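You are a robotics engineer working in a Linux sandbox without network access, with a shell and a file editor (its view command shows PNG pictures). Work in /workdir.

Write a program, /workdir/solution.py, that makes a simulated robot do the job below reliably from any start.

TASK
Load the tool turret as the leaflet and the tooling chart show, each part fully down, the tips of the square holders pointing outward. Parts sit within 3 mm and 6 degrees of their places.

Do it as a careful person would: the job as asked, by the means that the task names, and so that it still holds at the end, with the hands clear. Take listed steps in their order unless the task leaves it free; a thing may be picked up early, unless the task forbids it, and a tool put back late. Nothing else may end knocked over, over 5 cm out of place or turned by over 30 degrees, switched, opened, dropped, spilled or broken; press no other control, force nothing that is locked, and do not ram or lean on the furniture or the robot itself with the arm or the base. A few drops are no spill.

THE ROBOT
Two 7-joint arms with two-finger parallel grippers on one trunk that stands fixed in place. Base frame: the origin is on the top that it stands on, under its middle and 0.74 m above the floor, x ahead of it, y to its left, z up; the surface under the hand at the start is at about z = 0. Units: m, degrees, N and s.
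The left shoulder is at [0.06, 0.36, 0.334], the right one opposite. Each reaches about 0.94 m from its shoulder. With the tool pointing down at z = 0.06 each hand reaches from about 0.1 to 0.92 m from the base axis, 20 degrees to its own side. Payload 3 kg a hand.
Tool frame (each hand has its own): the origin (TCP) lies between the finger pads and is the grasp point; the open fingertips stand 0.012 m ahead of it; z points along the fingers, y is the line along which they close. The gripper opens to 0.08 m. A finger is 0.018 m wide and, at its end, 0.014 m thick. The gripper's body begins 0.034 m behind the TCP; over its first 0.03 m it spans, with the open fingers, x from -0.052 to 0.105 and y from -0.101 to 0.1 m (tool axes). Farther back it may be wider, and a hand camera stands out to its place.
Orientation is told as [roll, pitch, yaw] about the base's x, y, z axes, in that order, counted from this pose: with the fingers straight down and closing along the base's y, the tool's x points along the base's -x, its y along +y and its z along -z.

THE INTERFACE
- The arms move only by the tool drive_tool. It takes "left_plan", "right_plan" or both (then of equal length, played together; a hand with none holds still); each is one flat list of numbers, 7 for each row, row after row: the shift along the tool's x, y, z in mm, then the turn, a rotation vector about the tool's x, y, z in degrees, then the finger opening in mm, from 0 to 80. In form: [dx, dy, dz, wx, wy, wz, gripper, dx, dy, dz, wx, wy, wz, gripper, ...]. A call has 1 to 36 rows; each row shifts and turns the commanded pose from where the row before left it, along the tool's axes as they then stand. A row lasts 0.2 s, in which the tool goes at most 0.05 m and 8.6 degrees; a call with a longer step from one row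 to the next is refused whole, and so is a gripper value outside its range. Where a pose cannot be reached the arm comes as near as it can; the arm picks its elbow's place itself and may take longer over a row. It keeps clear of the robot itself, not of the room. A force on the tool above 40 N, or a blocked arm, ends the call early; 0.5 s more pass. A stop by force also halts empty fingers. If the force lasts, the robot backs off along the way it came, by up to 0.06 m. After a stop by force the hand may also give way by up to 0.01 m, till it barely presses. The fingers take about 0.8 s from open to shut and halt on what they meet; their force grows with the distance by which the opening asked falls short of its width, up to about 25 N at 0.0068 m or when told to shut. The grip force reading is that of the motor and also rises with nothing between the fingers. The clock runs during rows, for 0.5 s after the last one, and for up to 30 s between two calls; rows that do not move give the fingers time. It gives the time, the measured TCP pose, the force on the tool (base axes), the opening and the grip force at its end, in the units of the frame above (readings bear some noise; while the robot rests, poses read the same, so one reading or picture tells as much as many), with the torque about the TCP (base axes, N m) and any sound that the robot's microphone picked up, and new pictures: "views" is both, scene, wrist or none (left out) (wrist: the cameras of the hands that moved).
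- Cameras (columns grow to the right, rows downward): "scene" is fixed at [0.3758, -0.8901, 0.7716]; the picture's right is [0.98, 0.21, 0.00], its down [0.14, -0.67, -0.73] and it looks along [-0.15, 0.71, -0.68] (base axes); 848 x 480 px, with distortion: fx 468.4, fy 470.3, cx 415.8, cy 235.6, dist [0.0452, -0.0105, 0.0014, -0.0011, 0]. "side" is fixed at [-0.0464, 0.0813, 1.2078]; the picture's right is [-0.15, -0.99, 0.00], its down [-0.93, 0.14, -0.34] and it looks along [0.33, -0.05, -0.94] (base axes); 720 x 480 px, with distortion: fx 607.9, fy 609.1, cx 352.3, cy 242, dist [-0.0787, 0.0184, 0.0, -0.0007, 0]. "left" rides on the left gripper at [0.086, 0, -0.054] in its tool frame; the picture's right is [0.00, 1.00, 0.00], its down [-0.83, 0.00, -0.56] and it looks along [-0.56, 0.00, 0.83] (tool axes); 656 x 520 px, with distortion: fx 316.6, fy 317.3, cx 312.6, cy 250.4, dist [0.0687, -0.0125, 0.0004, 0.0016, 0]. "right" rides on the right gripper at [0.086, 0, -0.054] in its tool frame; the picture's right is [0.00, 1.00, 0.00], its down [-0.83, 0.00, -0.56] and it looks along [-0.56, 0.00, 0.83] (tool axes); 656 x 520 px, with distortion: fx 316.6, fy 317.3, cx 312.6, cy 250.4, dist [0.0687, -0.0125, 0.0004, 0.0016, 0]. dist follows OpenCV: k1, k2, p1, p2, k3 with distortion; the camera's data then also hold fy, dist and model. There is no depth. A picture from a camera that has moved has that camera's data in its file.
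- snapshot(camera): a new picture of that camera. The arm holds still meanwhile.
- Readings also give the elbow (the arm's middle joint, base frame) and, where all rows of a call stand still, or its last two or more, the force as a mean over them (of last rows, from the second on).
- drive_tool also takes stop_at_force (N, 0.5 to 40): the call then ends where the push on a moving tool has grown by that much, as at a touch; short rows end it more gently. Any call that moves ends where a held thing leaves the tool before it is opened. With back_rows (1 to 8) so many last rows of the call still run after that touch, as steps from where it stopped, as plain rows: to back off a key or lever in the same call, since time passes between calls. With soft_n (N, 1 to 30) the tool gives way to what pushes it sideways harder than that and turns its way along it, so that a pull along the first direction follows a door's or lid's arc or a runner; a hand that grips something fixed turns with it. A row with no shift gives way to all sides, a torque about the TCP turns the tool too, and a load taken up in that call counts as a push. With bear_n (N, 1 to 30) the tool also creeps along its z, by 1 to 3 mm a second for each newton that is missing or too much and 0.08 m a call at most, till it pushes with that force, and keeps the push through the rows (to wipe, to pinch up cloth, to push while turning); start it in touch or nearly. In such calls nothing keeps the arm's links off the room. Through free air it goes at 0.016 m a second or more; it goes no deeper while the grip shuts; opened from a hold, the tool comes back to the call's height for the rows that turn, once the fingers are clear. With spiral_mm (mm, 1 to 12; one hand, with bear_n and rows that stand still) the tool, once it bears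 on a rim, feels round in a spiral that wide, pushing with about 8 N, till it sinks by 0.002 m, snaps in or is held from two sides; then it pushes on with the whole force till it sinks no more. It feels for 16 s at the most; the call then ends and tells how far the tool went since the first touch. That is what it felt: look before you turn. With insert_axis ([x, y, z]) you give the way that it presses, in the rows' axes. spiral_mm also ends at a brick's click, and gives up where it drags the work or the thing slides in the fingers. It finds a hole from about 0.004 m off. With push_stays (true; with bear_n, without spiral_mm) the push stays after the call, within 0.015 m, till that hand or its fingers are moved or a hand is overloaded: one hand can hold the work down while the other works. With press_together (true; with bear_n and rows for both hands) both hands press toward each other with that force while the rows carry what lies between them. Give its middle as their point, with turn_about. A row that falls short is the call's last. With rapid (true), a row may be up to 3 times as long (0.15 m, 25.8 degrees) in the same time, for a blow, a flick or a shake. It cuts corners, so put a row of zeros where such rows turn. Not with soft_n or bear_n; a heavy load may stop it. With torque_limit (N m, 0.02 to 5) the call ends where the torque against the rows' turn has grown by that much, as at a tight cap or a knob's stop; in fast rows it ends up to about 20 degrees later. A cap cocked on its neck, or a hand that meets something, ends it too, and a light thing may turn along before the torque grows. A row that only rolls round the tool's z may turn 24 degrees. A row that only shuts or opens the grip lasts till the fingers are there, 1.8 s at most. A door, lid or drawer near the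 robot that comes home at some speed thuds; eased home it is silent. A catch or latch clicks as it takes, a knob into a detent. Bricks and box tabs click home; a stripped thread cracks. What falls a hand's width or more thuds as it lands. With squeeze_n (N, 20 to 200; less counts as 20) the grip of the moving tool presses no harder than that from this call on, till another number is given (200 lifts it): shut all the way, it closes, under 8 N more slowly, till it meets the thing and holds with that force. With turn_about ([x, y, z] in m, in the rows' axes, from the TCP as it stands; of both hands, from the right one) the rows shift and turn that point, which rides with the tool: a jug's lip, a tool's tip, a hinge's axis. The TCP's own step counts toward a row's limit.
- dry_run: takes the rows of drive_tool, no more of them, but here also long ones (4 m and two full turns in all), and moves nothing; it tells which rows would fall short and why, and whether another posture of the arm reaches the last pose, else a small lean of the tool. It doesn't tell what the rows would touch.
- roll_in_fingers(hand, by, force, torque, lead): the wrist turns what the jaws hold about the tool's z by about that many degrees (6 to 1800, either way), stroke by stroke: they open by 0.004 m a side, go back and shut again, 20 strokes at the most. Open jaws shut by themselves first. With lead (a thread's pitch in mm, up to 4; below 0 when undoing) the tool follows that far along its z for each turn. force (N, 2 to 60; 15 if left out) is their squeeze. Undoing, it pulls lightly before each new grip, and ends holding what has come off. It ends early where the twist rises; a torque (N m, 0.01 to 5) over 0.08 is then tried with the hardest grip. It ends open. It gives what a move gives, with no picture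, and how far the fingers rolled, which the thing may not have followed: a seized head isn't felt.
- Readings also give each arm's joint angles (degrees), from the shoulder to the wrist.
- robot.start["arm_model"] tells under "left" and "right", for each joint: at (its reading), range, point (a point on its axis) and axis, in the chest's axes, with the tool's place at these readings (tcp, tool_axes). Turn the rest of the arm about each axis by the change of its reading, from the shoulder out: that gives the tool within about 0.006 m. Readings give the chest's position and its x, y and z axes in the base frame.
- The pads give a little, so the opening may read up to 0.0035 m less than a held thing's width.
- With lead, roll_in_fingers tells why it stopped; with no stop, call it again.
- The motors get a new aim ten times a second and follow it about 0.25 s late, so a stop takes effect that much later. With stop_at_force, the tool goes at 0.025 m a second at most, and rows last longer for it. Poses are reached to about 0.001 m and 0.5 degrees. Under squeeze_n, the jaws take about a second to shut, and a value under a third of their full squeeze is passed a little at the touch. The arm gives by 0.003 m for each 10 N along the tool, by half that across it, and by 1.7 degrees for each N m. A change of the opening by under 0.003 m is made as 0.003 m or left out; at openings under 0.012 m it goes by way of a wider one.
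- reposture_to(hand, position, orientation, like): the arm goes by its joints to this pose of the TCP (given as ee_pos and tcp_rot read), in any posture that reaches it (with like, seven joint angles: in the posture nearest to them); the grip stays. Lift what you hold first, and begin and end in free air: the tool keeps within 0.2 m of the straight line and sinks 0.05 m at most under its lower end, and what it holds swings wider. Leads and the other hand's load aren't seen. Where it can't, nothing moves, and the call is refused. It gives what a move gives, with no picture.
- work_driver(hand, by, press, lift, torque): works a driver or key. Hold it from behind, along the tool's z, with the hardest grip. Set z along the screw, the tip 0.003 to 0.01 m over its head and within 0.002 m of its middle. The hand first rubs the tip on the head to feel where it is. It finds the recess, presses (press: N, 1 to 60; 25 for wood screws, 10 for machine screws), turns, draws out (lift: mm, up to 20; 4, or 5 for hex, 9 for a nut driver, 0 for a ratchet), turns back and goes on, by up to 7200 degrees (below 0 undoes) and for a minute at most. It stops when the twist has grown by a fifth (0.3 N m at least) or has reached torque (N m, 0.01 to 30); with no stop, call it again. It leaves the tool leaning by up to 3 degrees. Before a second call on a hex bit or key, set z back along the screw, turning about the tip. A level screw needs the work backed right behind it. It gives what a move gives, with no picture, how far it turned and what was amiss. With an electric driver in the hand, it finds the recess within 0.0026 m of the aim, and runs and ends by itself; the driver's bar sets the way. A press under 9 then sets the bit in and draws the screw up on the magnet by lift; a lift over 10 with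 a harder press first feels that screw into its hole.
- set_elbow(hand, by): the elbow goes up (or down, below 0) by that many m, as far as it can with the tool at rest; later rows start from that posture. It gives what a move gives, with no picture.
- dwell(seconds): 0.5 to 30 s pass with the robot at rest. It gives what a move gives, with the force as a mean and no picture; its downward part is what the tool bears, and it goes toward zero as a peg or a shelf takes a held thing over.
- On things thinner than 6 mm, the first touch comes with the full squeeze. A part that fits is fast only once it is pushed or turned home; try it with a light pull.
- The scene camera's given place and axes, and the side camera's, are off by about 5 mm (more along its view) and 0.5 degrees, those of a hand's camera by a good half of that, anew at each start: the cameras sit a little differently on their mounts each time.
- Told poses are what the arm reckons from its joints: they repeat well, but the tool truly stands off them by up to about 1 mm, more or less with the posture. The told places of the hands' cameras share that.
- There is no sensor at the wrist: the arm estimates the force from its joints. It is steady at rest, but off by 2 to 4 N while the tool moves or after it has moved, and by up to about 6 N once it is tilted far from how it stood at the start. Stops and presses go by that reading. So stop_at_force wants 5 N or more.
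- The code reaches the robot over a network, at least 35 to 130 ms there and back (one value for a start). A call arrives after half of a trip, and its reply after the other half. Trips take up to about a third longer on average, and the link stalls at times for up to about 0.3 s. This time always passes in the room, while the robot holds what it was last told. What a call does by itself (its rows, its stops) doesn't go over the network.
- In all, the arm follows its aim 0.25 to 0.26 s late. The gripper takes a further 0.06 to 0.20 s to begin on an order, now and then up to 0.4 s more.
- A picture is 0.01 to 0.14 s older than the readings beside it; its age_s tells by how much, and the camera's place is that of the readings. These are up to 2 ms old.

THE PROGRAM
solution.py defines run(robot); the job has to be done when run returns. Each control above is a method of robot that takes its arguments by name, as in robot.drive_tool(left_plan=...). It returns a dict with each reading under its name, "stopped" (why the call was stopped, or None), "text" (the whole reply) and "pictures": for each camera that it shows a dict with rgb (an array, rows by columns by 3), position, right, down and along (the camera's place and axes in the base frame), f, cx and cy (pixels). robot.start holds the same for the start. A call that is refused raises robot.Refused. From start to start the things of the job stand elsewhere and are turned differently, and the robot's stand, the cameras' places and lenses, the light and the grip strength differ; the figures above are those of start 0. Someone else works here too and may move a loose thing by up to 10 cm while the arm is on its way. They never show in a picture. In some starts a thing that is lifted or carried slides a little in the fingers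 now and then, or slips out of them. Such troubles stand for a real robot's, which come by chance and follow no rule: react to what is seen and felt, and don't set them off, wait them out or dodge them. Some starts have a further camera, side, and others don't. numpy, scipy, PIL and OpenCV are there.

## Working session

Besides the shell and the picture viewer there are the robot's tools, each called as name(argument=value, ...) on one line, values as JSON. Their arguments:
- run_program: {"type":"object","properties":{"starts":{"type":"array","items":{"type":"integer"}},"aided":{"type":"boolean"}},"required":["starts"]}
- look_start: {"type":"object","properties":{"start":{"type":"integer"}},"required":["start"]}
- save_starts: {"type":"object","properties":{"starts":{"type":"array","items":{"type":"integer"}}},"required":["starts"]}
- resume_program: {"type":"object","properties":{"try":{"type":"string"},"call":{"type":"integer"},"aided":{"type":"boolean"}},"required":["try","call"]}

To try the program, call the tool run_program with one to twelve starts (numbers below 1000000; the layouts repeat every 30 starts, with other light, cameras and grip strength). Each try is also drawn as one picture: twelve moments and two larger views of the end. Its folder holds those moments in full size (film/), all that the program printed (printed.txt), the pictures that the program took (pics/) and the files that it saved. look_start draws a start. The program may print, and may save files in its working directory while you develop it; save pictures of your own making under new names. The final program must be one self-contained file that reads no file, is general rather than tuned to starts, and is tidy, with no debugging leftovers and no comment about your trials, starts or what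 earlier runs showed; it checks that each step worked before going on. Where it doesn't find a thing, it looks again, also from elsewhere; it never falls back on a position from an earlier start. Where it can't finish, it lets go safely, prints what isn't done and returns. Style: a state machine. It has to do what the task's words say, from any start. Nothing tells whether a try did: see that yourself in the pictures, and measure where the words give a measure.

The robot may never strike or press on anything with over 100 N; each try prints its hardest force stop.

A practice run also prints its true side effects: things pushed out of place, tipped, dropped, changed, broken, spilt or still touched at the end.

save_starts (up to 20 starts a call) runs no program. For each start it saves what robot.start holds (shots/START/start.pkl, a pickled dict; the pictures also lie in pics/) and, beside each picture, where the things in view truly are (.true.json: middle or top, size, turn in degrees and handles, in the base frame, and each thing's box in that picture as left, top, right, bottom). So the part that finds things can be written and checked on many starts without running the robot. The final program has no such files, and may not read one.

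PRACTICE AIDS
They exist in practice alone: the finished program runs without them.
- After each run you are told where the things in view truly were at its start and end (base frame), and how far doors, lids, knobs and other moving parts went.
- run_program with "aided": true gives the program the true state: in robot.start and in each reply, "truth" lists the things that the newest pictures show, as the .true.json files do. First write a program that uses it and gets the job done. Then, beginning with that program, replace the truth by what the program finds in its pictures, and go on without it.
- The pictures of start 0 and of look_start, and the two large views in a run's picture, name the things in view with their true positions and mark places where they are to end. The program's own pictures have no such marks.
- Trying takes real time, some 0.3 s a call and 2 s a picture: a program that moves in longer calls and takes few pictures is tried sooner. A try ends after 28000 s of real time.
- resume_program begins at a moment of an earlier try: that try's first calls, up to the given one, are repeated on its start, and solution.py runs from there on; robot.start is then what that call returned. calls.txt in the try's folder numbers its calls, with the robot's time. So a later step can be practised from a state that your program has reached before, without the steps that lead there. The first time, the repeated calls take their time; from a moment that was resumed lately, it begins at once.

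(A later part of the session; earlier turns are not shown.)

```bash
cd /workdir; ls; ls src dev runs; wc -l src/*; cat src/p0_head.py src/p1_geometry.py src/p2_things.py
```

```text
dev
pics
runs
shots
solution.py
src
start0
view
dev:
__pycache__
all.sh
ba0.py
build.py
c1.py
c2.py
cal0.npy
col.pkl
data.py
ed.py
exp1.py
fake.py
hook.py
kin0.py
lib0.py
lib1.py
lk.py
m1.py
m2.py
m3.py
mont.py
p1.py
p2.py
pf.py
scenes
shp.py
sl.py
st.py
survey.py
t1.py
t2.py
tr.py
truth.py
v1.py
v2.py
v3.py
v4.py
v5.py
v6.py
vis0.py
x_keep.py
x_prof.py
x_survey.py

runs:
002_start1
004_start0
005_start0
006_start0
007_start15
007_start3
008_start1
008_start13
008_start15
008_start22
008_start23
008_start25
008_start27
008_start28
008_start3
008_start4
008_start7
008_start8
009_start10
009_start11
009_start12
009_start14
009_start2
009_start30
009_start5
009_start6
009_start9
010_start16
010_start17
010_start18
010_start19
010_start20
010_start21
010_start24
010_start26
010_start29
011_start0
011_start2
012_start0
013_start1
013_start3
013_start5
013_start6
013_start7
013_start9
014_start0
014_start3

src:
p0_head.py
p1_geometry.py
p2_things.py
p3_arm.py
p4_vision.py
p5_scene.py
p6_motion.py
p7_planning.py
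p8_looking.py
p9_machine.py
   19 src/p0_head.py
  160 src/p1_geometry.py
  187 src/p2_things.py
  149 src/p3_arm.py
  272 src/p4_vision.py
  323 src/p5_scene.py
  170 src/p6_motion.py
  220 src/p7_planning.py
   53 src/p8_looking.py
  261 src/p9_machine.py
 1814 total
"""Load the tool turret as the leaflet and the tooling chart show.

The hand cameras survey the bench and are calibrated on the turret. A state machine then takes
the leaflet's steps in order: it plans a carry, looks closely, grips, measures the part in the
fingers, sets it down, and checks the result. Lengths are in metres, angles in radians.
"""
import contextlib
import enum
import functools
import itertools
from collections import Counter, namedtuple

import cv2
import numpy as np
from scipy import ndimage
from scipy.optimize import linear_sum_assignment
from scipy.sparse.csgraph import dijkstra
from scipy.spatial.transform import Rotation


# ---------------------------------------------------------------------------------- geometry

X, Y, Z = np.eye(3)
rad = np.radians
SPHERE = np.array([way / np.linalg.norm(way) for way in itertools.product((-1, 0, 1), repeat=3) if any(way)])


def turn(axis, angle):
    """Rotation matrices about the x (0), y (1) or z (2) axis; angle may be an array."""
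    angle = np.asarray(angle, float)
    i, j = (axis + 1) % 3, (axis + 2) % 3
    out = np.zeros(angle.shape + (3, 3))
    out[..., axis, axis] = 1
    out[..., i, i] = out[..., j, j] = np.cos(angle)
    out[..., j, i] = np.sin(angle)
    out[..., i, j] = -out[..., j, i]
    return out


def frame(place=(0, 0, 0), axes=np.eye(3)):
    """Homogeneous poses from places and rotation matrices, which broadcast."""
    place, axes = np.asarray(place, float), np.asarray(axes, float)
    out = np.zeros(np.broadcast_shapes(place.shape[:-1], axes.shape[:-2]) + (4, 4))
    out[..., :3, :3], out[..., :3, 3], out[..., 3, 3] = axes, place, 1
    return out


def spun(angle):
    return frame(axes=turn(2, angle))


def inverse(pose):
    axes = np.swapaxes(pose[..., :3, :3], -1, -2)
    return frame(-(axes @ pose[..., :3, 3:])[..., 0], axes)


def apply(pose, points):
    return points @ np.swapaxes(pose[..., :3, :3], -1, -2) + pose[..., None, :3, 3]


def shifted(pose, by):
    return frame(by) @ pose


def twist(six):
    """The poses given by a shift and a rotation vector."""
    six = np.asarray(six, float)
    axes = Rotation.from_rotvec(six[..., 3:].reshape(-1, 3)).as_matrix()
    return frame(six[..., :3], axes.reshape(six.shape[:-1] + (3, 3)))


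def rotvec(axes):
    return Rotation.from_matrix(axes).as_rotvec()


def norm(vectors):
    return np.sqrt((np.asarray(vectors) ** 2).sum(-1))


def angle_between(a, b):
    return np.arccos(np.clip(np.dot(a, b) / norm(a) / norm(b), -1, 1))


def between(start, end, count):
    """count poses on the straight way from start (left out) to end."""
    share = np.arange(1, count + 1)[:, None] / count
    swing = Rotation.from_rotvec(share * rotvec(start[:3, :3].T @ end[:3, :3])).as_matrix()
    return frame(start[:3, 3] + share * (end[:3, 3] - start[:3, 3]), start[:3, :3] @ swing)


def circle(radius, count=32, phase=0.0):
    angles = phase + np.arange(count) * 2 * np.pi / count
    return radius * np.c_[np.cos(angles), np.sin(angles)]


def oblong(x0, x1, y0, y1, cut=0.0):
    """Corners of a rectangle, anticlockwise, with the corners cut off by so much."""
    if not cut:
        return np.array([(x1, y0), (x1, y1), (x0, y1), (x0, y0)])
    return np.array([(x1, y0 + cut), (x1, y1 - cut), (x1 - cut, y1), (x0 + cut, y1),
                     (x0, y1 - cut), (x0, y0 + cut), (x0 + cut, y0), (x1 - cut, y0)])


def at_height(corners, z):
    return np.c_[corners, np.full(len(corners), z)]


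class Solid:
    """A cylinder (section: a radius) or a convex prism (section: corners) in its own frame."""

    def __init__(self, section, low, high, colour="any", bevels=(0.0, 0.0), pose=np.eye(4), taper=1):
        self.round = np.isscalar(section)
        self.corners = circle(section, 48) if self.round else np.asarray(section, float)
        self.radius = norm(self.corners).max()
        self.low, self.high, self.colour = low, high, colour
        self.pose, self.inward = pose, inverse(pose)
        sides = np.roll(self.corners, -1, 0) - self.corners
        self.normals = np.c_[sides[:, 1], -sides[:, 0]] / norm(sides)[:, None]
        self.offsets = (self.normals * self.corners).sum(1)
        rings = []
        for z, bevel, way in zip((low, high), bevels, (1, -taper)):
            rings.append(at_height(self.corners, z + way * bevel))
            if bevel:
                rings.append(at_height(self.corners * (1 - bevel / self.offsets.min()), z))
        self.vertices = apply(pose, np.vstack(rings))
        self.middle = (self.vertices.min(0) + self.vertices.max(0)) / 2

    def surface(self, spacing):
        """Points all over the surface."""
        def steps(a, b):
            return np.linspace(a, b, int(np.ceil(norm(np.atleast_1d(b - a)) / spacing)) + 1)
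        if self.round:
            rim = circle(self.radius, max(8, int(2 * np.pi * self.radius / spacing)))
        else:
            rim = np.vstack([steps(a, b)[:-1] for a, b in zip(self.corners, np.roll(self.corners, -1, 0))])
        grid = np.array(list(itertools.product(*map(steps, rim.min(0), rim.max(0)))))
        grid = grid[self.sideways(grid) < -spacing / 3]
        layers = [at_height(rim, z) for z in steps(self.low, self.high)]
        return apply(self.pose, np.vstack(layers + [at_height(grid, self.low), at_height(grid, self.high)]))

    def sideways(self, points):
        if self.round:
            return np.hypot(points[..., 0], points[..., 1]) - self.radius
        return functools.reduce(np.maximum, (points[..., 0] * nx + points[..., 1] * ny - offset
                                             for (nx, ny), offset in zip(self.normals, self.offsets)))

    def distance(self, points):
        points = apply(self.inward, points)
        side = self.sideways(points)
        end = np.maximum(self.low - points[..., 2], points[..., 2] - self.high)
        return np.where((side > 0) & (end > 0), np.hypot(side, end), np.maximum(side, end))

    def entry(self, cameras, rays, grown=0.0):
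        """The depth at which each ray (3, n) of cameras at these poses meets the solid, else inf."""
        cameras = (self.inward @ cameras).astype(np.float32)
        ox, oy, oz = np.moveaxis(cameras[..., :3, 3:], -2, 0)
        rx, ry, rz = np.moveaxis(cameras[..., :3, :3], -2, 0) @ rays + 1e-9
        ends = [(float(z) - oz) / rz for z in (self.low - grown, self.high + grown)]
        near, far = np.minimum(*ends), np.maximum(*ends)
        if self.round:
            a, b = rx * rx + ry * ry, ox * rx + oy * ry
            root = np.sqrt(np.maximum(b * b - a * (ox * ox + oy * oy - float(self.radius + grown) ** 2), 0))
            near, far = np.maximum(near, (-b - root) / a), np.minimum(far, (root - b) / a)
        else:
            for (nx, ny), offset in zip(self.normals.tolist(), self.offsets.tolist()):
                rate = rx * nx + ry * ny + 3e-13
                reach = (offset + grown - ox * nx - oy * ny) / rate
                near = np.maximum(near, reach * (rate < 0))
                far = np.minimum(far, np.where(rate > 0, reach, np.inf))
        return np.where((near < far) & (near > 0) & (self.high - self.low > -2 * grown), near, np.inf)


def box(x0, x1, y0, y1, low, high, colour="any"):
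    return Solid(oblong(x0, x1, y0, y1), low, high, colour)


def profile_xz(corners, half_width, colour="any"):
    """A prism whose section lies in the x-z plane."""
    return Solid(corners, -half_width, half_width, colour, pose=frame(axes=turn(0, np.pi / 2)))


# ---------------------------------------------------------------------- the things of the job

Socket = namedtuple("Socket", "x y top floor radius")
Hold = namedtuple("Hold", "width heights spins offsets", defaults=((0,), (0.0,)))


class Kind:
    """The shape of a sort of thing. Its z axis points up when it stands, from its foot at 0.

    key is the solid that shows best, faces are flat shapes on the solids, lying gives tilt and spin
    of the other ways in which it can rest, and margin is how far the robot keeps off it by itself.
    """

    def __init__(self, name, solids, key=0, faces=(), sockets=(), holds=(), lying=(), margin=0.0):
        self.name, self.solids, self.faces, self.sockets, self.holds = name, solids, list(faces), sockets, holds
        self.symmetric = all(solid.round for solid in solids)
        self.rests = [turn(1, rad(tilt)) @ turn(2, rad(spin)) for tilt, spin in [(0, 0), *lying]]
        self.vertices = np.vstack([solid.vertices for solid in solids])
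        self.length = self.vertices[:, 2].max()
        self.middle = Z * self.length / 2
        self.size = norm(self.vertices - self.middle).max()
        self.shank, self.key, self.margin = solids[0], solids[key], margin

    def surface(self):
        return np.vstack([solid.surface(0.008) for solid in self.solids])

    def resting(self, xy, axes, level=0.0):
        """Poses with the key solid over xy and the lowest point at that level."""
        place = -(axes @ self.key.middle)
        place[..., :2] += xy
        place[..., 2] = level - (axes[..., 2, :] @ self.vertices.T).min(-1)
        return frame(place, axes)


def face(section, z, colour, xy=(0, 0)):
    return Solid(section, z, z + 0.0002, colour, pose=frame((*xy, 0)))


def shank(length, colour="steel bench dark", radius=0.01):
    return Solid(radius, 0, length, colour, (0.001, 0))


ROUND = Kind("round holder", [shank(0.032), Solid(0.0195, 0.032, 0.068, "black dark", (0.001, 0.001))], 1,
             faces=[face(0.0188, 0.0679, "black sheen"), face(0.0108, 0.068, "dark")],
             sockets=[Socket(0, 0, 0.068, 0.04, 0.0108)],
             holds=[Hold(0.039, (0.054, 0.06, 0.046)), Hold(0.02, (0.012,))], lying=[(90, 0), (180, 0)])
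SQUARE = Kind("square holder",
              [shank(0.032), Solid(oblong(-0.02, 0.02, -0.02, 0.02, 0.0015), 0.032, 0.062, "grey black", (0.001, 0.001)),
               box(0.02, 0.04, -0.006, 0.006, 0.047, 0.059, "black dark"),
               Solid([(0.034, -0.005), (0.04, -0.005), (0.044, 0.005), (0.034, 0.005)], 0.059, 0.062, "gold")], 1,
              faces=[face(oblong(-0.019, 0.019, -0.019, 0.019), 0.062, "grey")]
              + [face(0.004, 0.064, "black", (x, 0)) for x in (-0.009, 0.009)],
              holds=[Hold(0.04, (0.049, 0.055), (0, 180)), Hold(0.04, (0.037, 0.047), (90, 270), (0.016, 0.019, 0.022))],
              lying=[(90, 90), (90, 180), (90, 270)])
STOPPER = Kind("red stopper", [shank(0.02, "red"), Solid(0.017, 0.02, 0.024, "red", (0.0005, 0.001)),
                               Solid(0.0095, 0.024, 0.044, "red", (0, 0.0015))], 1,
               holds=[Hold(0.019, (0.036, 0.039, 0.042), offsets=(0.0, 0.004)), Hold(0.02, (0.008, 0.005, 0.002))],
               lying=[(70, 0), (90, 0), (180, 0)])
SLEEVE = Kind("sleeve", [shank(0.026, "gold"), Solid(0.014, 0.026, 0.038, "gold", (0.0005, 0.001))], 1,
              faces=[face(0.0068, 0.038, "brown")], sockets=[Socket(0, 0, 0.038, -0.002, 0.0068)],
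              holds=[Hold(0.028, (0.0375, 0.041, 0.033), offsets=(0.0, 0.003)), Hold(0.02, (0.008,))],
              lying=[(81, 0), (180, 0)])
STOP = Kind("stock stop", [shank(0.046), Solid(0.016, 0.046, 0.068, "blue", (0.0005, 0.003))], 1,
            holds=[Hold(0.032, (0.056, 0.062)), Hold(0.02, (0.012,))], lying=[(83, 0), (180, 0)])
DRILL = Kind("twist drill", [Solid(0.006, 0, 0.116, "black", (0.001, 0.003))],
             holds=[Hold(0.012, (0.091, 0.1, 0.075), offsets=(0.0, 0.008))], lying=[(90, 0)])
REAMER = Kind("reamer", [shank(0.06, "steel cream", 0.006), Solid(0.0065, 0.06, 0.09, "steel black")],
              holds=[Hold(0.013, (0.066, 0.076), offsets=(0.0, 0.008))], lying=[(90, 0)])
BORING_BAR = Kind("boring bar", [Solid(0.01, 0, 0.052, "steel cream", (0.001, 0.003), taper=3),
                                 Solid(0.007, 0.052, 0.08, "steel"), Solid(0.007, 0.08, 0.088, "gold"),
                                 Solid(0.007, 0.088, 0.092, "steel", (0, 0.0015))],
                  holds=[Hold(0.014, (0.068, 0.078), offsets=(0.0, 0.004))], lying=[(90, 0)])

# The leaflet's steps 2 to 5 with the chart's stations, numbered anticlockwise from the arrow.
STEPS = [[(SQUARE, 1), (SQUARE, 6), (STOPPER, 3), (STOPPER, 8)],
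         [(ROUND, 2), (ROUND, 4), (ROUND, 5), (ROUND, 7)],
         [(SLEEVE, 2), (SLEEVE, 5)],
         [(STOP, 7), (BORING_BAR, 4), (REAMER, 5), (DRILL, 2)]]
JOBS = [job for step in STEPS for job in step]
PARTS = Counter(kind for kind, _ in JOBS)

DECK, HUB = 0.056, 0.066
STATIONS = circle(0.086, 8, np.pi)


def octagon(across):
    return circle(across / 2 / np.cos(np.pi / 8), 8, np.pi / 8)


TURRET = Kind("turret", [Solid(octagon(0.228), 0, DECK, "metal dark"), Solid(octagon(0.132), DECK, HUB, "metal"),
                         box(-0.013, 0.013, -0.135, 0.135, 0, 0.008, "blue")],
              faces=[face(0.011, DECK, "black grey", xy) for xy in STATIONS]
              + [face(oblong(-0.009, 0.009, -0.009, 0.009), HUB, "paper", xy) for xy in circle(0.053, 8)]
              + [face([(-0.043, 0.0), (-0.032, -0.008), (-0.032, 0.008)], HUB, "gold")],
              sockets=[Socket(x, y, DECK, 0.018, 0.0108) for x, y in STATIONS])


def stand(name, length, width, height, holes):
    top = oblong(-length / 2, length / 2, -width / 2, width / 2, 0.004)
    return Kind(name, [Solid(top, 0, height, "cream brown")],
                faces=[face(top, height - 0.0001, "cream")] + [face(r, height, "brown black", (x, y)) for x, y, r in holes],
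                sockets=[Socket(x, y, height, 0.004, r) for x, y, r in holes])


def board(name, width):
    return Kind(name, [profile_xz([(-0.097, 0.002), (-0.093, 0), (0.058, 0.262), (0.054, 0.265)], width / 2, "paper metal")])


def prop(board):
    """What holds a board up from behind."""
    return Kind("prop", [profile_xz([(-0.09, 0), (0.1, 0), (0.062, 0.26)], board.key.high - 0.002)])


HOLDER_STAND = stand("holder stand", 0.132, 0.132, 0.038,
                     [(x, y, 0.011) for x in (-0.038, 0.038) for y in (-0.038, 0.038)])
TOOL_STAND = stand("tool stand", 0.162, 0.052, 0.032, [(-0.055, 0, 0.011), (0, 0, 0.007), (0.055, 0, 0.011)])
LEAFLET, CHART = BOARDS = board("leaflet", 0.42), board("tooling chart", 0.34)
FURNITURE = Counter({TURRET: 1, LEAFLET: 1, CHART: 1, HOLDER_STAND: 2, TOOL_STAND: 2})
MAST = Kind("camera mast", [Solid(0.052, 0, 0.08), box(-0.115, 0.078, -0.034, 0.034, 0.07, 0.105),
                            Solid(0.028, 0, 0.9, pose=frame((0, 0, 0.1), turn(1, rad(-11))))])
FOOT = Kind("arm's foot", [Solid(0.073, 0, 0.06, "metal"), Solid(0.064, 0.06, 0.15, "metal"),
                           Solid(oblong(-0.157, 0.025, -0.097, 0.097, 0.01), 0, 0.022, "metal"),
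                           Solid(oblong(-0.13, 0.03, -0.088, 0.088, 0.025), 0.022, 0.11, "metal")], margin=0.024)


class Thing:
    """A thing at a pose in the base frame."""

    def __init__(self, kind, pose=np.eye(4)):
        self.kind, self.pose = kind, pose

    @property
    def middle(self):
        return self.pose[:3, :3] @ self.kind.middle + self.pose[:3, 3]

    @property
    def axis(self):
        return self.pose[:3, 2]

    def distance(self, points):
        local = apply(inverse(self.pose), points)
        return np.min([solid.distance(local) for solid in self.kind.solids], 0)

    def seat(self, socket, kind):
        """The pose of a part of that kind when it is fully down in the socket."""
        wide = [solid.low for solid in kind.solids if solid.radius > socket.radius]
        depth = min([socket.top - socket.floor] + wide)
        return self.pose @ frame((socket.x, socket.y, socket.top - depth))


def loaded(turret, placed):
    """For each job of the leaflet, its part: the one in `placed`, or else one as it is to sit."""
    parts, hosts = {}, {}
    for kind, station in JOBS:
        if station in hosts:
            pose = hosts[station].seat(hosts[station].kind.sockets[0], kind)
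        else:
            socket = TURRET.sockets[station - 1]
            pose = turret.seat(socket, kind) @ spun(np.arctan2(socket.y, socket.x))
        parts[kind, station] = hosts[station] = placed.get((kind, station)) or Thing(kind, pose)
    return parts


def sits(part, pose):
    """Whether the part is at the pose, with a margin to what the task allows."""
    offset = inverse(pose) @ part.pose
    angle = angle_between(offset[:3, 2], Z) if part.kind.symmetric else norm(rotvec(offset[:3, :3]))
    return norm(apply(offset, part.kind.middle[None])[0] - part.kind.middle) < 0.0025 and angle < rad(4.5)


def fits(kind, socket):
    return 0 < socket.radius - kind.shank.radius < 0.002


def clearance(things, points, radii=0.0, enough=0.05):
    """The least gap, at most `enough`, from each set of balls (sets, balls, 3) to things and bench."""
    gaps = np.minimum((points[..., 2] - radii).min(-1), enough)
    low, high = points.min(-2), points.max(-2)
    for thing in things:
        corners, margin = apply(thing.pose, thing.kind.vertices), thing.kind.margin
        near = norm(np.maximum(np.maximum(low - corners.max(0), corners.min(0) - high), 0)) < enough + np.max(radii) + margin
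        if near.any():
            gaps[near] = np.minimum(gaps[near], (thing.distance(points[near]) - radii).min(-1) - margin)
    return gaps
```

```bash
cd /workdir; cat src/p3_arm.py src/p4_vision.py
```

```text
# ---------------------------------------------------------------------------------- the robot

DOWN = np.diag([-1.0, 1.0, -1.0])                         # the tool's axes at roll = pitch = yaw = 0
CAMERA = frame((0.086, 0, -0.054), turn(1, rad(-34.2)) @ turn(2, np.pi / 2))
WIDEST = 0.08
PAD = 0.003                                               # the pads' middle lies so far ahead of the TCP
HAND_BODY = [Solid(oblong(-0.023, 0.023, -0.104, 0.104, 0.006), -0.125, -0.034),
             box(-0.053, -0.02, -0.019, 0.019, -0.08, -0.043),
             profile_xz([(0.098, -0.046), (0.072, -0.064), (0.086, -0.083), (0.112, -0.066)], 0.014),
             profile_xz([(0.03, -0.087), (0.03, -0.098), (0.08, -0.077), (0.076, -0.066)], 0.006),
             Solid(0.046, -0.16, -0.105), box(-0.03, 0.03, -0.1, 0.1, -0.152, -0.108)]
BODY_POINTS = np.vstack([solid.surface(spacing) for solid, spacing
                         in zip(HAND_BODY, (0.011, 0.01, 0.01, 0.012, 0.018, 0.025))])
HAND_BALLS = np.array([(0, y, z) for y in (-0.075, -0.025, 0.025, 0.075) for z in (-0.06, -0.115)]
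                      + [(0.09, 0, -0.064), (0.05, 0, -0.08), (-0.03, 0, -0.06), (0, -0.04, -0.01), (0, 0.04, -0.01)])
HAND_RADII = np.array([0.038] * 8 + [0.025, 0.025, 0.032, 0.03, 0.03])

# Balls that fill the right arm's links: the joint, from, to, radius. The left arm is its mirror image.
LINKS = [(0, (0, 0, -0.19), (0, 0, -0.12), 0.058), (0, (0, -0.02, -0.09), (0, -0.07, 0), 0.06),
         (1, (0, 0.07, 0), (0, 0.02, 0.09), 0.06), (1, (0, 0, 0.12), (0, 0, 0.23), 0.06),
         (2, (0, 0, 0.24), (0.0825, 0.052, 0.316), 0.061), (3, (0, -0.052, 0), (-0.0825, 0, 0.09), 0.061),
         (4, (0, 0, -0.28), (0, 0, -0.215), 0.058), (4, (0, 0.04, -0.18), (0, 0.085, -0.09), 0.04),
         (4, (0, 0.08, -0.03), (0, 0.06, 0), 0.052), (5, (0, 0, 0), (-0.088, 0, 0), 0.05),
         (5, (-0.088, 0, -0.045), (-0.088, 0, 0.06), 0.047)]
BALL_JOINT = np.repeat([link[0] for link in LINKS], 3)
BALL_PLACE = np.vstack([np.linspace(link[1], link[2], 3) for link in LINKS])
BALL_RADII = np.r_[np.repeat([link[3] for link in LINKS], 3), HAND_RADII]
TRUNK, FOREARM, MOVING_LINKS = slice(0, 12), slice(21, None), slice(6, len(BALL_JOINT))
UPPER_ARM, LOWER_ARM, WRIST = np.array([0.0825, 0, 0.316]), np.array([-0.0825, 0, 0.384]), np.array([-0.088, 0, 0.207])


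def fingers(opening):
    """The solids of both fingers in the tool frame."""
    solids = []
    for side in (turn(2, np.pi / 2), turn(2, -np.pi / 2)):
        pose = frame(side @ (X * opening / 2), side @ turn(0, np.pi / 2))
        solids += [Solid([(0, -0.006), (0.0145, -0.006), (0.0145, 0.012), (0, 0.012)], -0.009, 0.009, pose=pose),
                   Solid([(0.006, -0.034), (0.027, -0.034), (0.027, -0.027), (0.0145, -0.006), (0.004, -0.006)],
                         -0.0105, 0.0105, pose=pose)]
    return solids


@functools.cache
def finger_points(opening):
    return np.vstack([solid.surface(0.005) for solid in fingers(opening)])


def tool_axes(pitch, yaw):
    return turn(2, yaw) @ turn(1, pitch) @ DOWN


def looking(target, distance, yaw, dip):
    """The tool pose whose camera looks at the target, toward yaw and so far below the horizon."""
    axes = tool_axes(dip - rad(55.8), yaw) @ CAMERA[:3, :3]
    return frame(target - distance * axes[:, 2], axes) @ inverse(CAMERA)


class Arm:
    """Kinematics and state of one arm."""

    def __init__(self, name, start):
        model = start["arm_model"][name]
        self.name = name
        self.side = 1 if name == "left" else -1
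        self.shoulder = np.add(start["chest position"], model["point"][0])
        self.low, self.high = rad(model["range"]).T
        self.signs = np.array([-self.side, 1] * 3 + [-self.side])
        self.mirror = np.array([1, -self.side, 1])
        self.mount = np.eye(4)                            # correction of the camera's told pose
        self.white = None                                 # how the camera shows a grey as light as the bench
        self.asked = WIDEST                               # the opening last asked for
        self.load = None                                  # the part in the fingers, in the tool frame
        self.barred = []                                  # postures to which no way was found
        self.read(start)

    def read(self, reply):
        def value(key):
            return np.array(reply[f"{self.name}_{key}"], float)
        self.pose = frame(value("ee_pos"), Rotation.from_euler("xyz", value("tcp_rot"), True).as_matrix() @ DOWN)
        self.joints, self.force, self.opening = rad(value("joint angles")), value("force"), float(value("width"))

    def chain(self, joints):
        """Origins and axes of the seven links; the last is the tool."""
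        angles = np.moveaxis(joints * self.signs, -1, 0)
        axes = list(itertools.accumulate((turn(2 - i % 2, a) for i, a in enumerate(angles)), np.matmul))
        elbow = self.shoulder + axes[2] @ UPPER_ARM
        wrist = elbow + axes[3] @ LOWER_ARM
        shoulder = np.broadcast_to(self.shoulder, elbow.shape)
        return np.stack([shoulder] * 3 + [elbow, wrist, wrist, wrist + axes[5] @ WRIST], -2), np.stack(axes, -3)

    def tool(self, joints):
        origins, axes = self.chain(joints)
        return frame(origins[..., 6, :], axes[..., 6, :, :])

    def balls(self, joints):
        origins, axes = self.chain(joints)
        links = origins[..., BALL_JOINT, :] + np.einsum("...kij,kj->...ki", axes[..., BALL_JOINT, :, :],
                                                       BALL_PLACE * self.mirror)
        return np.concatenate([links, apply(frame(origins[..., 6, :], axes[..., 6, :, :]), HAND_BALLS)], -2)

    def slack(self, joints):
        """How far each joint is from its nearer end."""
        return np.minimum(joints - self.low, self.high - joints)

    def postures(self, pose, count=110):
        """Joint angles that reach the pose, for a sweep of the last joint."""
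        q7 = np.linspace(self.low[6], self.high[6], count) * self.signs[6]
        hand = pose[:3, :3] @ turn(2, -q7)
        span = pose[:3, 3] - hand @ WRIST - self.shoulder
        bend = (norm(span) ** 2 - UPPER_ARM @ UPPER_ARM - LOWER_ARM @ LOWER_ARM) / (2 * norm(UPPER_ARM) * norm(LOWER_ARM))
        q4 = np.arccos(np.clip(bend, -1, 1)) + angle_between(UPPER_ARM, LOWER_ARM)
        in_forearm = turn(1, -q4) @ UPPER_ARM + LOWER_ARM
        in_hand = np.einsum("nji,nj->ni", hand, span)
        sine = -in_hand[:, 1] / in_forearm[:, 0]
        valid = (abs(bend) < 1) & (abs(sine) < 1)
        first = np.arcsin(np.clip(sine, -1, 1))
        found = []
        for q5 in (first, np.copysign(np.pi, first) - first):
            q6 = np.arctan2(in_forearm[:, 0] * np.cos(q5), in_forearm[:, 2]) - np.arctan2(in_hand[:, 0], in_hand[:, 2])
            q6 = (q6 + np.pi / 2) % (2 * np.pi) - np.pi / 2
            upper = hand @ turn(1, -q6) @ turn(2, -q5) @ turn(1, -q4)
            for way in (1, -1):
                joints = self.signs * np.c_[np.arctan2(way * upper[:, 1, 2], way * upper[:, 0, 2]),
                                            way * np.arccos(np.clip(upper[:, 2, 2], -1, 1)),
                                            np.arctan2(way * upper[:, 2, 1], -way * upper[:, 2, 0]), q4, q5, q6, q7]
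                found.append(joints[valid & (self.slack(joints).min(1) > rad(1))])
        return np.vstack(found)

    def follow(self, joints, poses):
        """The joint angles along a way of the tool, from each of the given postures, with least motion."""
        path = []
        for pose in poses:
            for _ in range(2):
                origins, axes = self.chain(joints)
                lines = np.stack([axes[..., i, :, 2 - i % 2] for i in range(7)], -2) * self.signs[:, None]
                jacobian = np.concatenate([np.cross(lines, origins[..., 6:, :] - origins), lines], -1)
                error = np.concatenate([pose[..., :3, 3] - origins[..., 6, :],
                                        rotvec(pose[..., :3, :3] @ np.swapaxes(axes[..., 6, :, :], -1, -2))], -1)
                square = np.swapaxes(jacobian, -1, -2) @ jacobian + 1e-6 * np.eye(6)
                joints = joints + (jacobian @ np.linalg.solve(square, error[..., None]))[..., 0]
            path.append(joints)
        return np.stack(path, -2)

    def own_gap(self, balls):
        """The gap between the forearm and hand and the arm's own shoulder."""
        gaps = norm(balls[..., FOREARM, None, :] - balls[..., None, TRUNK, :])
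        return (gaps - BALL_RADII[FOREARM, None] - BALL_RADII[TRUNK]).min((-1, -2))



# ------------------------------------------------------------------------------------ vision

# Ranges of lightness, warmth and greenness: logarithms, against a grey as light as the bench.
COLOURS = {"any": ((-9, 9), (-9, 9), (-9, 9)),
           "bench": ((-1.3, 0.6), (-0.52, -0.21), (-0.1, 0.1)),
           "black": ((-9, -0.25), (-0.21, 0.35), (-0.15, 0.15)),
           "dark": ((-9, -1.0), (-0.36, 0.35), (-0.2, 0.2)),
           "sheen": ((-1.2, 0.05), (-0.15, 0.1), (-0.08, 0.06)),
           "grey": ((-0.6, 0.6), (-0.21, 0.06), (-0.08, 0.06)),
           "metal": ((-1.3, 2), (-0.21, 0.11), (-0.08, 0.06)),
           "steel": ((-0.8, 2), (-0.27, 0.14), (-0.08, 0.06)),
           "cream": ((-0.9, 1.1), (0.12, 0.36), (0.02, 0.13)),
           "paper": ((0.15, 1.2), (0.0, 0.15), (-0.04, 0.04)),
           "red": ((-9, 2), (0.35, 9), (-9, -0.18)),
           "gold": ((-1.7, 2), (0.42, 9), (0.04, 9)),
           "brown": ((-9, 0.0), (0.08, 9), (-0.05, 9)),
           "blue": ((-2, 2), (-9, -0.62), (-0.15, 0.25))}
SHADES = np.array([(1 / 3, 1 / 3, 1 / 3), (1, 0, -1), (-0.5, 1, -0.5)], np.float32)
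BENCH_TINT = np.exp([-0.178, 0, 0.178])

# The ways in which a pose may change, as shifts and turns of a telling size.
ON_THE_LEVEL = np.diag([1, 1, 0, 0, 0, 20.0])[[0, 1, 5]]
ANY_WAY = np.diag([1, 1, 1, 30, 30, 30.0])


@functools.cache
def flag(colours):
    """The bits that stand for the colours named."""
    return np.uint16(sum(1 << list(COLOURS).index(name) for name in colours.split()))


def moved(pose, pivot, six):
    """The pose after a turn about its point `pivot` and a shift, both along the base's axes."""
    change = twist(six)
    place = (pose[..., :3, :3] @ pivot + pose[..., :3, 3])
    return frame(place) @ change @ frame(-place) @ pose


def paint(solids, cameras, rays):
    """Depth and colour flag of the nearest solid along the rays of the cameras."""
    depth, flags = np.float32(np.inf), np.uint16(0)
    for solid in solids:
        entry = solid.entry(cameras, rays)
        depth, flags = np.minimum(depth, entry), np.where(entry < depth, flag(solid.colour), flags)
    return depth, flags


class View:
    """An undistorted picture of a hand camera, without what the arms hide."""

    def __init__(self, arm, other, picture):
        self.arm, self.tool = arm, arm.pose
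        axes = np.column_stack([picture[key] for key in ("right", "down", "along")])
        self.told = frame(picture["position"], Rotation.from_matrix(axes).as_matrix())
        self.focal = np.array([picture["f"], picture.get("fy", picture["f"])])
        self.centre = np.array([picture["cx"], picture["cy"]])
        lens = np.vstack([np.c_[np.diag(self.focal), self.centre], Z])
        rgb = np.asarray(picture["rgb"], np.uint8)
        self.size = np.array(rgb.shape[1::-1])
        source = cv2.initUndistortRectifyMap(lens, np.array(picture.get("dist", [0] * 5), float), None, lens,
                                             rgb.shape[1::-1], cv2.CV_32FC2)[0]
        self.rgb = cv2.remap(rgb, source, None, cv2.INTER_CUBIC)
        hidden = ((source < 2) | (source > self.size - 3)).any(2).astype(np.uint8)
        hidden[[0, -1]] = hidden[:, [0, -1]] = 1
        self.fingers = Kind("fingers", fingers(arm.opening))
        for solid in self.fingers.solids * (not arm.load) + [box(-0.024, 0.024, -0.1, 0.1, -0.036, -0.0345)]:
            corners = cv2.convexHull(self.project(apply(arm.pose, solid.vertices)).astype(np.int32))
            cv2.fillConvexPoly(hidden, corners, 1)
        balls = np.vstack([arm.balls(arm.joints)[:21], other.balls(other.joints)])
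        for ball, radius in zip(balls, np.r_[BALL_RADII[:21], BALL_RADII]):
            rim = ball + radius * SPHERE
            if self.depth(rim).min() > 0.03:
                cv2.fillConvexPoly(hidden, cv2.convexHull(self.project(rim).astype(np.int32)), 1)
        self.open = cv2.dilate(hidden, np.ones((7, 7))) == 0
        self.flags = self.shades = None

    @property
    def pose(self):
        return self.told @ self.arm.mount

    def develop(self):
        """Sorts the pixels into colours, by the camera's white balance."""
        image = cv2.GaussianBlur(self.rgb.astype(np.float32), (0, 0), 0.7) / self.arm.white.astype(np.float32)
        shades = np.log(cv2.GaussianBlur(image, (0, 0), 0.7) + 0.04) @ SHADES.T
        self.flags = np.zeros(self.open.shape, np.uint16)
        for name, ranges in COLOURS.items():
            low, high = np.array(ranges, float).T
            self.flags[self.open & (cv2.inRange(shades, low, high) > 0)] |= flag(name)
        self.shades = image @ (SHADES.T * np.float32([1, 1.5, 1.5]))

    def depth(self, points):
        return (points - self.pose[:3, 3]) @ self.pose[:3, 2]

    def project(self, points):
        pose = self.pose
        local = (points - pose[:3, 3]) @ pose[:3, :3]
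        return local[..., :2] / np.maximum(local[..., 2:], 0.005) * self.focal + self.centre

    def rays(self, pixels):
        return np.vstack([((pixels - self.centre) / self.focal).T, np.ones(len(pixels))]).astype(np.float32)

    def flags_at(self, pixels):
        """Colour flags; 0 where the picture shows nothing."""
        u, v = np.moveaxis(np.clip(pixels + 0.5, 0, self.size - 1).astype(int), -1, 0)
        return self.flags[v, u]

    def across(self, things, pixels):
        """The things that may show at these pixels, each with the camera's pose in its frame."""
        for thing in things + [Thing(self.fingers, self.tool)]:
            corners = apply(thing.pose, thing.kind.vertices)
            depths, outline = self.depth(corners), self.project(corners)
            if depths.max() > 0 and (depths.min() < 0.01 or ((outline.max(0) > pixels.min(0) - 5)
                                                             & (outline.min(0) < pixels.max(0) + 5)).all()):
                yield thing, inverse(thing.pose) @ self.pose

    def expect(self, things, pixels):
        """Depth and colour flag that the things would give at these pixels."""
        rays = self.rays(pixels)
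        depth, flags = np.full(len(pixels), np.inf), np.full(len(pixels), flag("any"))
        for thing, camera in self.across(things, pixels):
            entry, colour = paint(thing.kind.solids + thing.kind.faces, camera, rays)
            colour = flag("any") if thing.kind in BOARDS else colour
            depth, flags = np.minimum(depth, entry), np.where(entry < depth, colour, flags)
        return depth, flags

    def shows(self, thing, things):
        """Whether a good share of the thing is seen, from near enough and steeply enough to place it."""
        sight = self.pose[:3, 3] - thing.middle
        if sight @ sight > 0.65 * sight[2]:
            return False
        points = apply(thing.pose, thing.kind.key.vertices)
        pixels, depths = self.project(points), self.depth(points)
        hiding = self.expect([other for other in things if other is not thing], pixels)[0]
        return ((self.flags_at(pixels) > 0) & (depths > 0.03) & (hiding > depths - 0.003)).mean() > 0.4

    def outline(self, thing, things):
        """Points (in the thing's frame) on its visible edges, their normals in the picture, their colours."""
        found = []
        for solid in thing.kind.solids + thing.kind.faces:
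            corners = apply(thing.pose, solid.vertices)
            if self.depth(corners).min() < 0.02:
                continue
            pixels = self.project(corners)
            loop = cv2.convexHull(pixels.astype(np.float32), returnPoints=False)[:, 0]
            loop = np.r_[loop, loop[0]]
            sides = np.diff(pixels[loop], axis=0)
            run = np.r_[0, np.cumsum(norm(sides))]
            at = np.arange(1.0, run[-1], max(3, run[-1] / 90))
            side = sides[np.searchsorted(run, at) - 1]
            found.append(np.column_stack([*(np.interp(at, run, values) for values in solid.vertices[loop].T),
                                          side[:, ::-1] * (1, -1) / norm(side)[:, None], at * 0 + flag(solid.colour)]))
        found = np.vstack(found + [np.zeros((0, 6))])
        found = found[self.flags_at(self.project(apply(thing.pose, found[:, :3]))) > 0]
        if len(found):
            points = apply(thing.pose, found[:, :3])
            pixels, limit = self.project(points), self.depth(points) - 0.001
            visible = np.ones(len(found), bool)
            for other, camera in self.across([thing] + [other for other in things if other is not thing], pixels):
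                for solid in other.kind.solids:
                    visible &= solid.entry(camera, self.rays(pixels), -0.0005 if other is thing else 0.0005) > limit
            found = found[visible]
        return found[:, :3], found[:, 3:5], found[:, 5].astype(np.uint16)


class Edges:
    """The edges that a view shows near the outline of a thing."""

    def __init__(self, view, thing, things, reach):
        self.view = view
        self.points, self.normals, colours = view.outline(thing, things)
        reach = max(2.0, reach * view.focal[0] / max(view.depth(thing.middle), 0.05))
        offsets = np.arange(-int(2 * reach) - 3, int(2 * reach) + 4) / 2
        pixels = view.project(apply(thing.pose, self.points))
        lines = pixels[:, None] + offsets[:, None] * self.normals[:, None]
        along = (self.normals[:, ::-1] * (1, -1))[:, None]
        shades = sum(ndimage.map_coordinates(view.shades, np.broadcast_arrays(
            *np.moveaxis(lines + k * along, -1, 0)[::-1, ..., None], np.arange(3)), order=1, mode="nearest")
            for k in (-1, 0, 1)) / 3
        slopes = norm(shades[:, 2:] - shades[:, :-2])
        before, slope, after = slopes[:, :-2], slopes[:, 1:-1], slopes[:, 2:]
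        inside, outside = (view.flags_at(lines[:, 2:-2] + k * self.normals[:, None]) for k in (-2, 2))
        strength = slope / (shades[:, 2:-2, 0] + 0.15)
        likeness = ((slope >= before) & (slope > after) & (inside > 0) & (outside > 0) & (strength > 0.035)
                    ) * np.where(inside & colours[:, None], 1, 0.3)
        merit = likeness * np.where(outside & colours[:, None], 0.5, 1) * np.sqrt(strength) * np.exp(-(offsets[2:-2] / reach) ** 2)
        best = np.arange(len(pixels)), merit.argmax(1)
        peak = (after - before)[best] / np.maximum(2 * (2 * slope - before - after)[best], 1e-6)
        self.found = pixels + (offsets[2:-2][best[1]] + np.clip(peak, -0.5, 0.5) / 2)[:, None] * self.normals
        self.weights = (merit[best] > 0) * np.minimum(strength[best] / 0.12, 1)
        self.likeness, self.slack = likeness[best], reach / 4

    def errors(self, pose):
        """How many pixels the edges lie outside the outline of the thing at that pose."""
        return ((self.found - self.view.project(apply(pose, self.points))) * self.normals).sum(1)


def adjust(edges, poses, count):
    """Parameters, of about unit size, for which poses(parameters) make the outlines meet the edges."""
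    def errors(parameters):
        return np.concatenate([edge.errors(pose) for edge, pose in zip(edges, poses(parameters))])
    weights = np.concatenate([edge.weights for edge in edges])
    slack = np.concatenate([edge.weights * 0 + edge.slack for edge in edges])
    parameters = np.zeros(count)
    start = errors(parameters)
    slopes = np.column_stack([errors(step) - start for step in np.eye(count) * 0.01]) / 0.01
    for _ in range(8):
        weighted = slopes.T * weights / (1 + ((start + slopes @ parameters) / slack) ** 2)
        parameters = -np.linalg.solve(weighted @ slopes + 2 * np.eye(count), weighted @ start)
    return parameters


def fit(thing, views, things, ways, reach=0.004):
    """Moves the thing in the given ways onto its edges; tells what share of its outline is on one."""
    for reach in np.geomspace(reach, 0.001, 4 + int(reach / 0.008))[:-1].tolist() + [0.001] * 2:
        edges = [Edges(view, thing, things, reach) for view in views]
        def posed(parameters):
            return moved(thing.pose, thing.kind.middle, 0.004 * parameters @ ways)
        thing.pose = posed(adjust(edges, lambda parameters: itertools.repeat(posed(parameters)), len(ways)))
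    met = np.concatenate([edge.weights * edge.likeness * np.exp(-edge.errors(thing.pose) ** 2 / 2) for edge in edges])
    return met.sum() / (len(met) + 5)


class Patch:
    """The colours that a view shows around a place, and how far known things account for them."""

    def __init__(self, view, place, radius, grain, things):
        rim = np.clip(view.project(place + 1.1 * radius * SPHERE), 0, view.size)
        stride = grain * view.focal[0] / view.depth(place)
        pixels = np.stack(np.meshgrid(*map(np.arange, rim.min(0), rim.max(0), (stride, stride))), -1).reshape(-1, 2)
        rays, local = view.rays(pixels).T, apply(inverse(view.pose), place[None])
        pixels = pixels[(norm(np.cross(rays, local)) < radius * norm(rays)) & (view.flags_at(pixels) > 0)]
        self.camera, self.rays, self.flags = view.pose, view.rays(pixels), view.flags_at(pixels)
        self.depth, expected = view.expect(things, pixels) if len(pixels) else (np.zeros(0), self.flags)
        self.explained = np.float32((self.flags & expected > 0) * np.where(expected == flag("any"), 0.7, 1))

    def tally(self, solids, poses):
        """For each pose: how many samples it covers, matches in colour, and takes from known things."""
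        depth, flags = paint(solids, inverse(poses) @ self.camera, self.rays)
        covered = depth < self.depth
        return np.array([covered.sum(-1), (covered & (flags & self.flags > 0)).sum(-1),
                         covered @ self.explained])


class Evidence:
    """Weighs poses of things near a place against the nearest views that show it."""

    def __init__(self, views, place, radius, grain, things, count):
        around = place + min(radius / 2, 0.15) * SPHERE
        shown = {view: (view.flags_at(view.project(around)) > 0).mean() for view in views if view.depth(place) > 0.04}
        self.views = sorted((view for view in shown if shown[view] > 0.3),
                            key=lambda view: norm(view.pose[:3, 3] - place) / shown[view])[:count]
        self.patches = [Patch(view, place, radius, grain, things) for view in self.views]
        self.grain = grain

    def weigh(self, solids, poses):
        """The area that poses would newly explain, the share of it in their own area, and their colour match."""
        covered, matched, taken = sum((patch.tally(solids, poses) for patch in self.patches), np.zeros((3, len(poses))))
        return ((matched - taken - 0.15 * (covered - matched)) * self.grain ** 2,
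                (matched - taken) / (covered + 8), matched / (covered + 8))

    def climb(self, kind, poses, ways, step, chance):
        """The best pose that random steps of dwindling length lead to from the given ones."""
        for keep in (6, 4, 3, 2, 2, 2, 1, 1, 1, 1):
            changes = chance.normal(0, step, (len(poses), 8 + 16 // len(poses), len(ways))) @ ways
            changes[:, 0] = 0
            tries = moved(poses[:, None], kind.key.middle, changes)
            gains = self.weigh(kind.solids + kind.faces[:2] * (kind in PARTS), tries.reshape(-1, 4, 4))[0].reshape(len(poses), -1)
            poses = tries[np.arange(len(poses)), gains.argmax(1)][np.argsort(-gains.max(1))[:keep]]
            step *= 0.76
        return poses[0]
```

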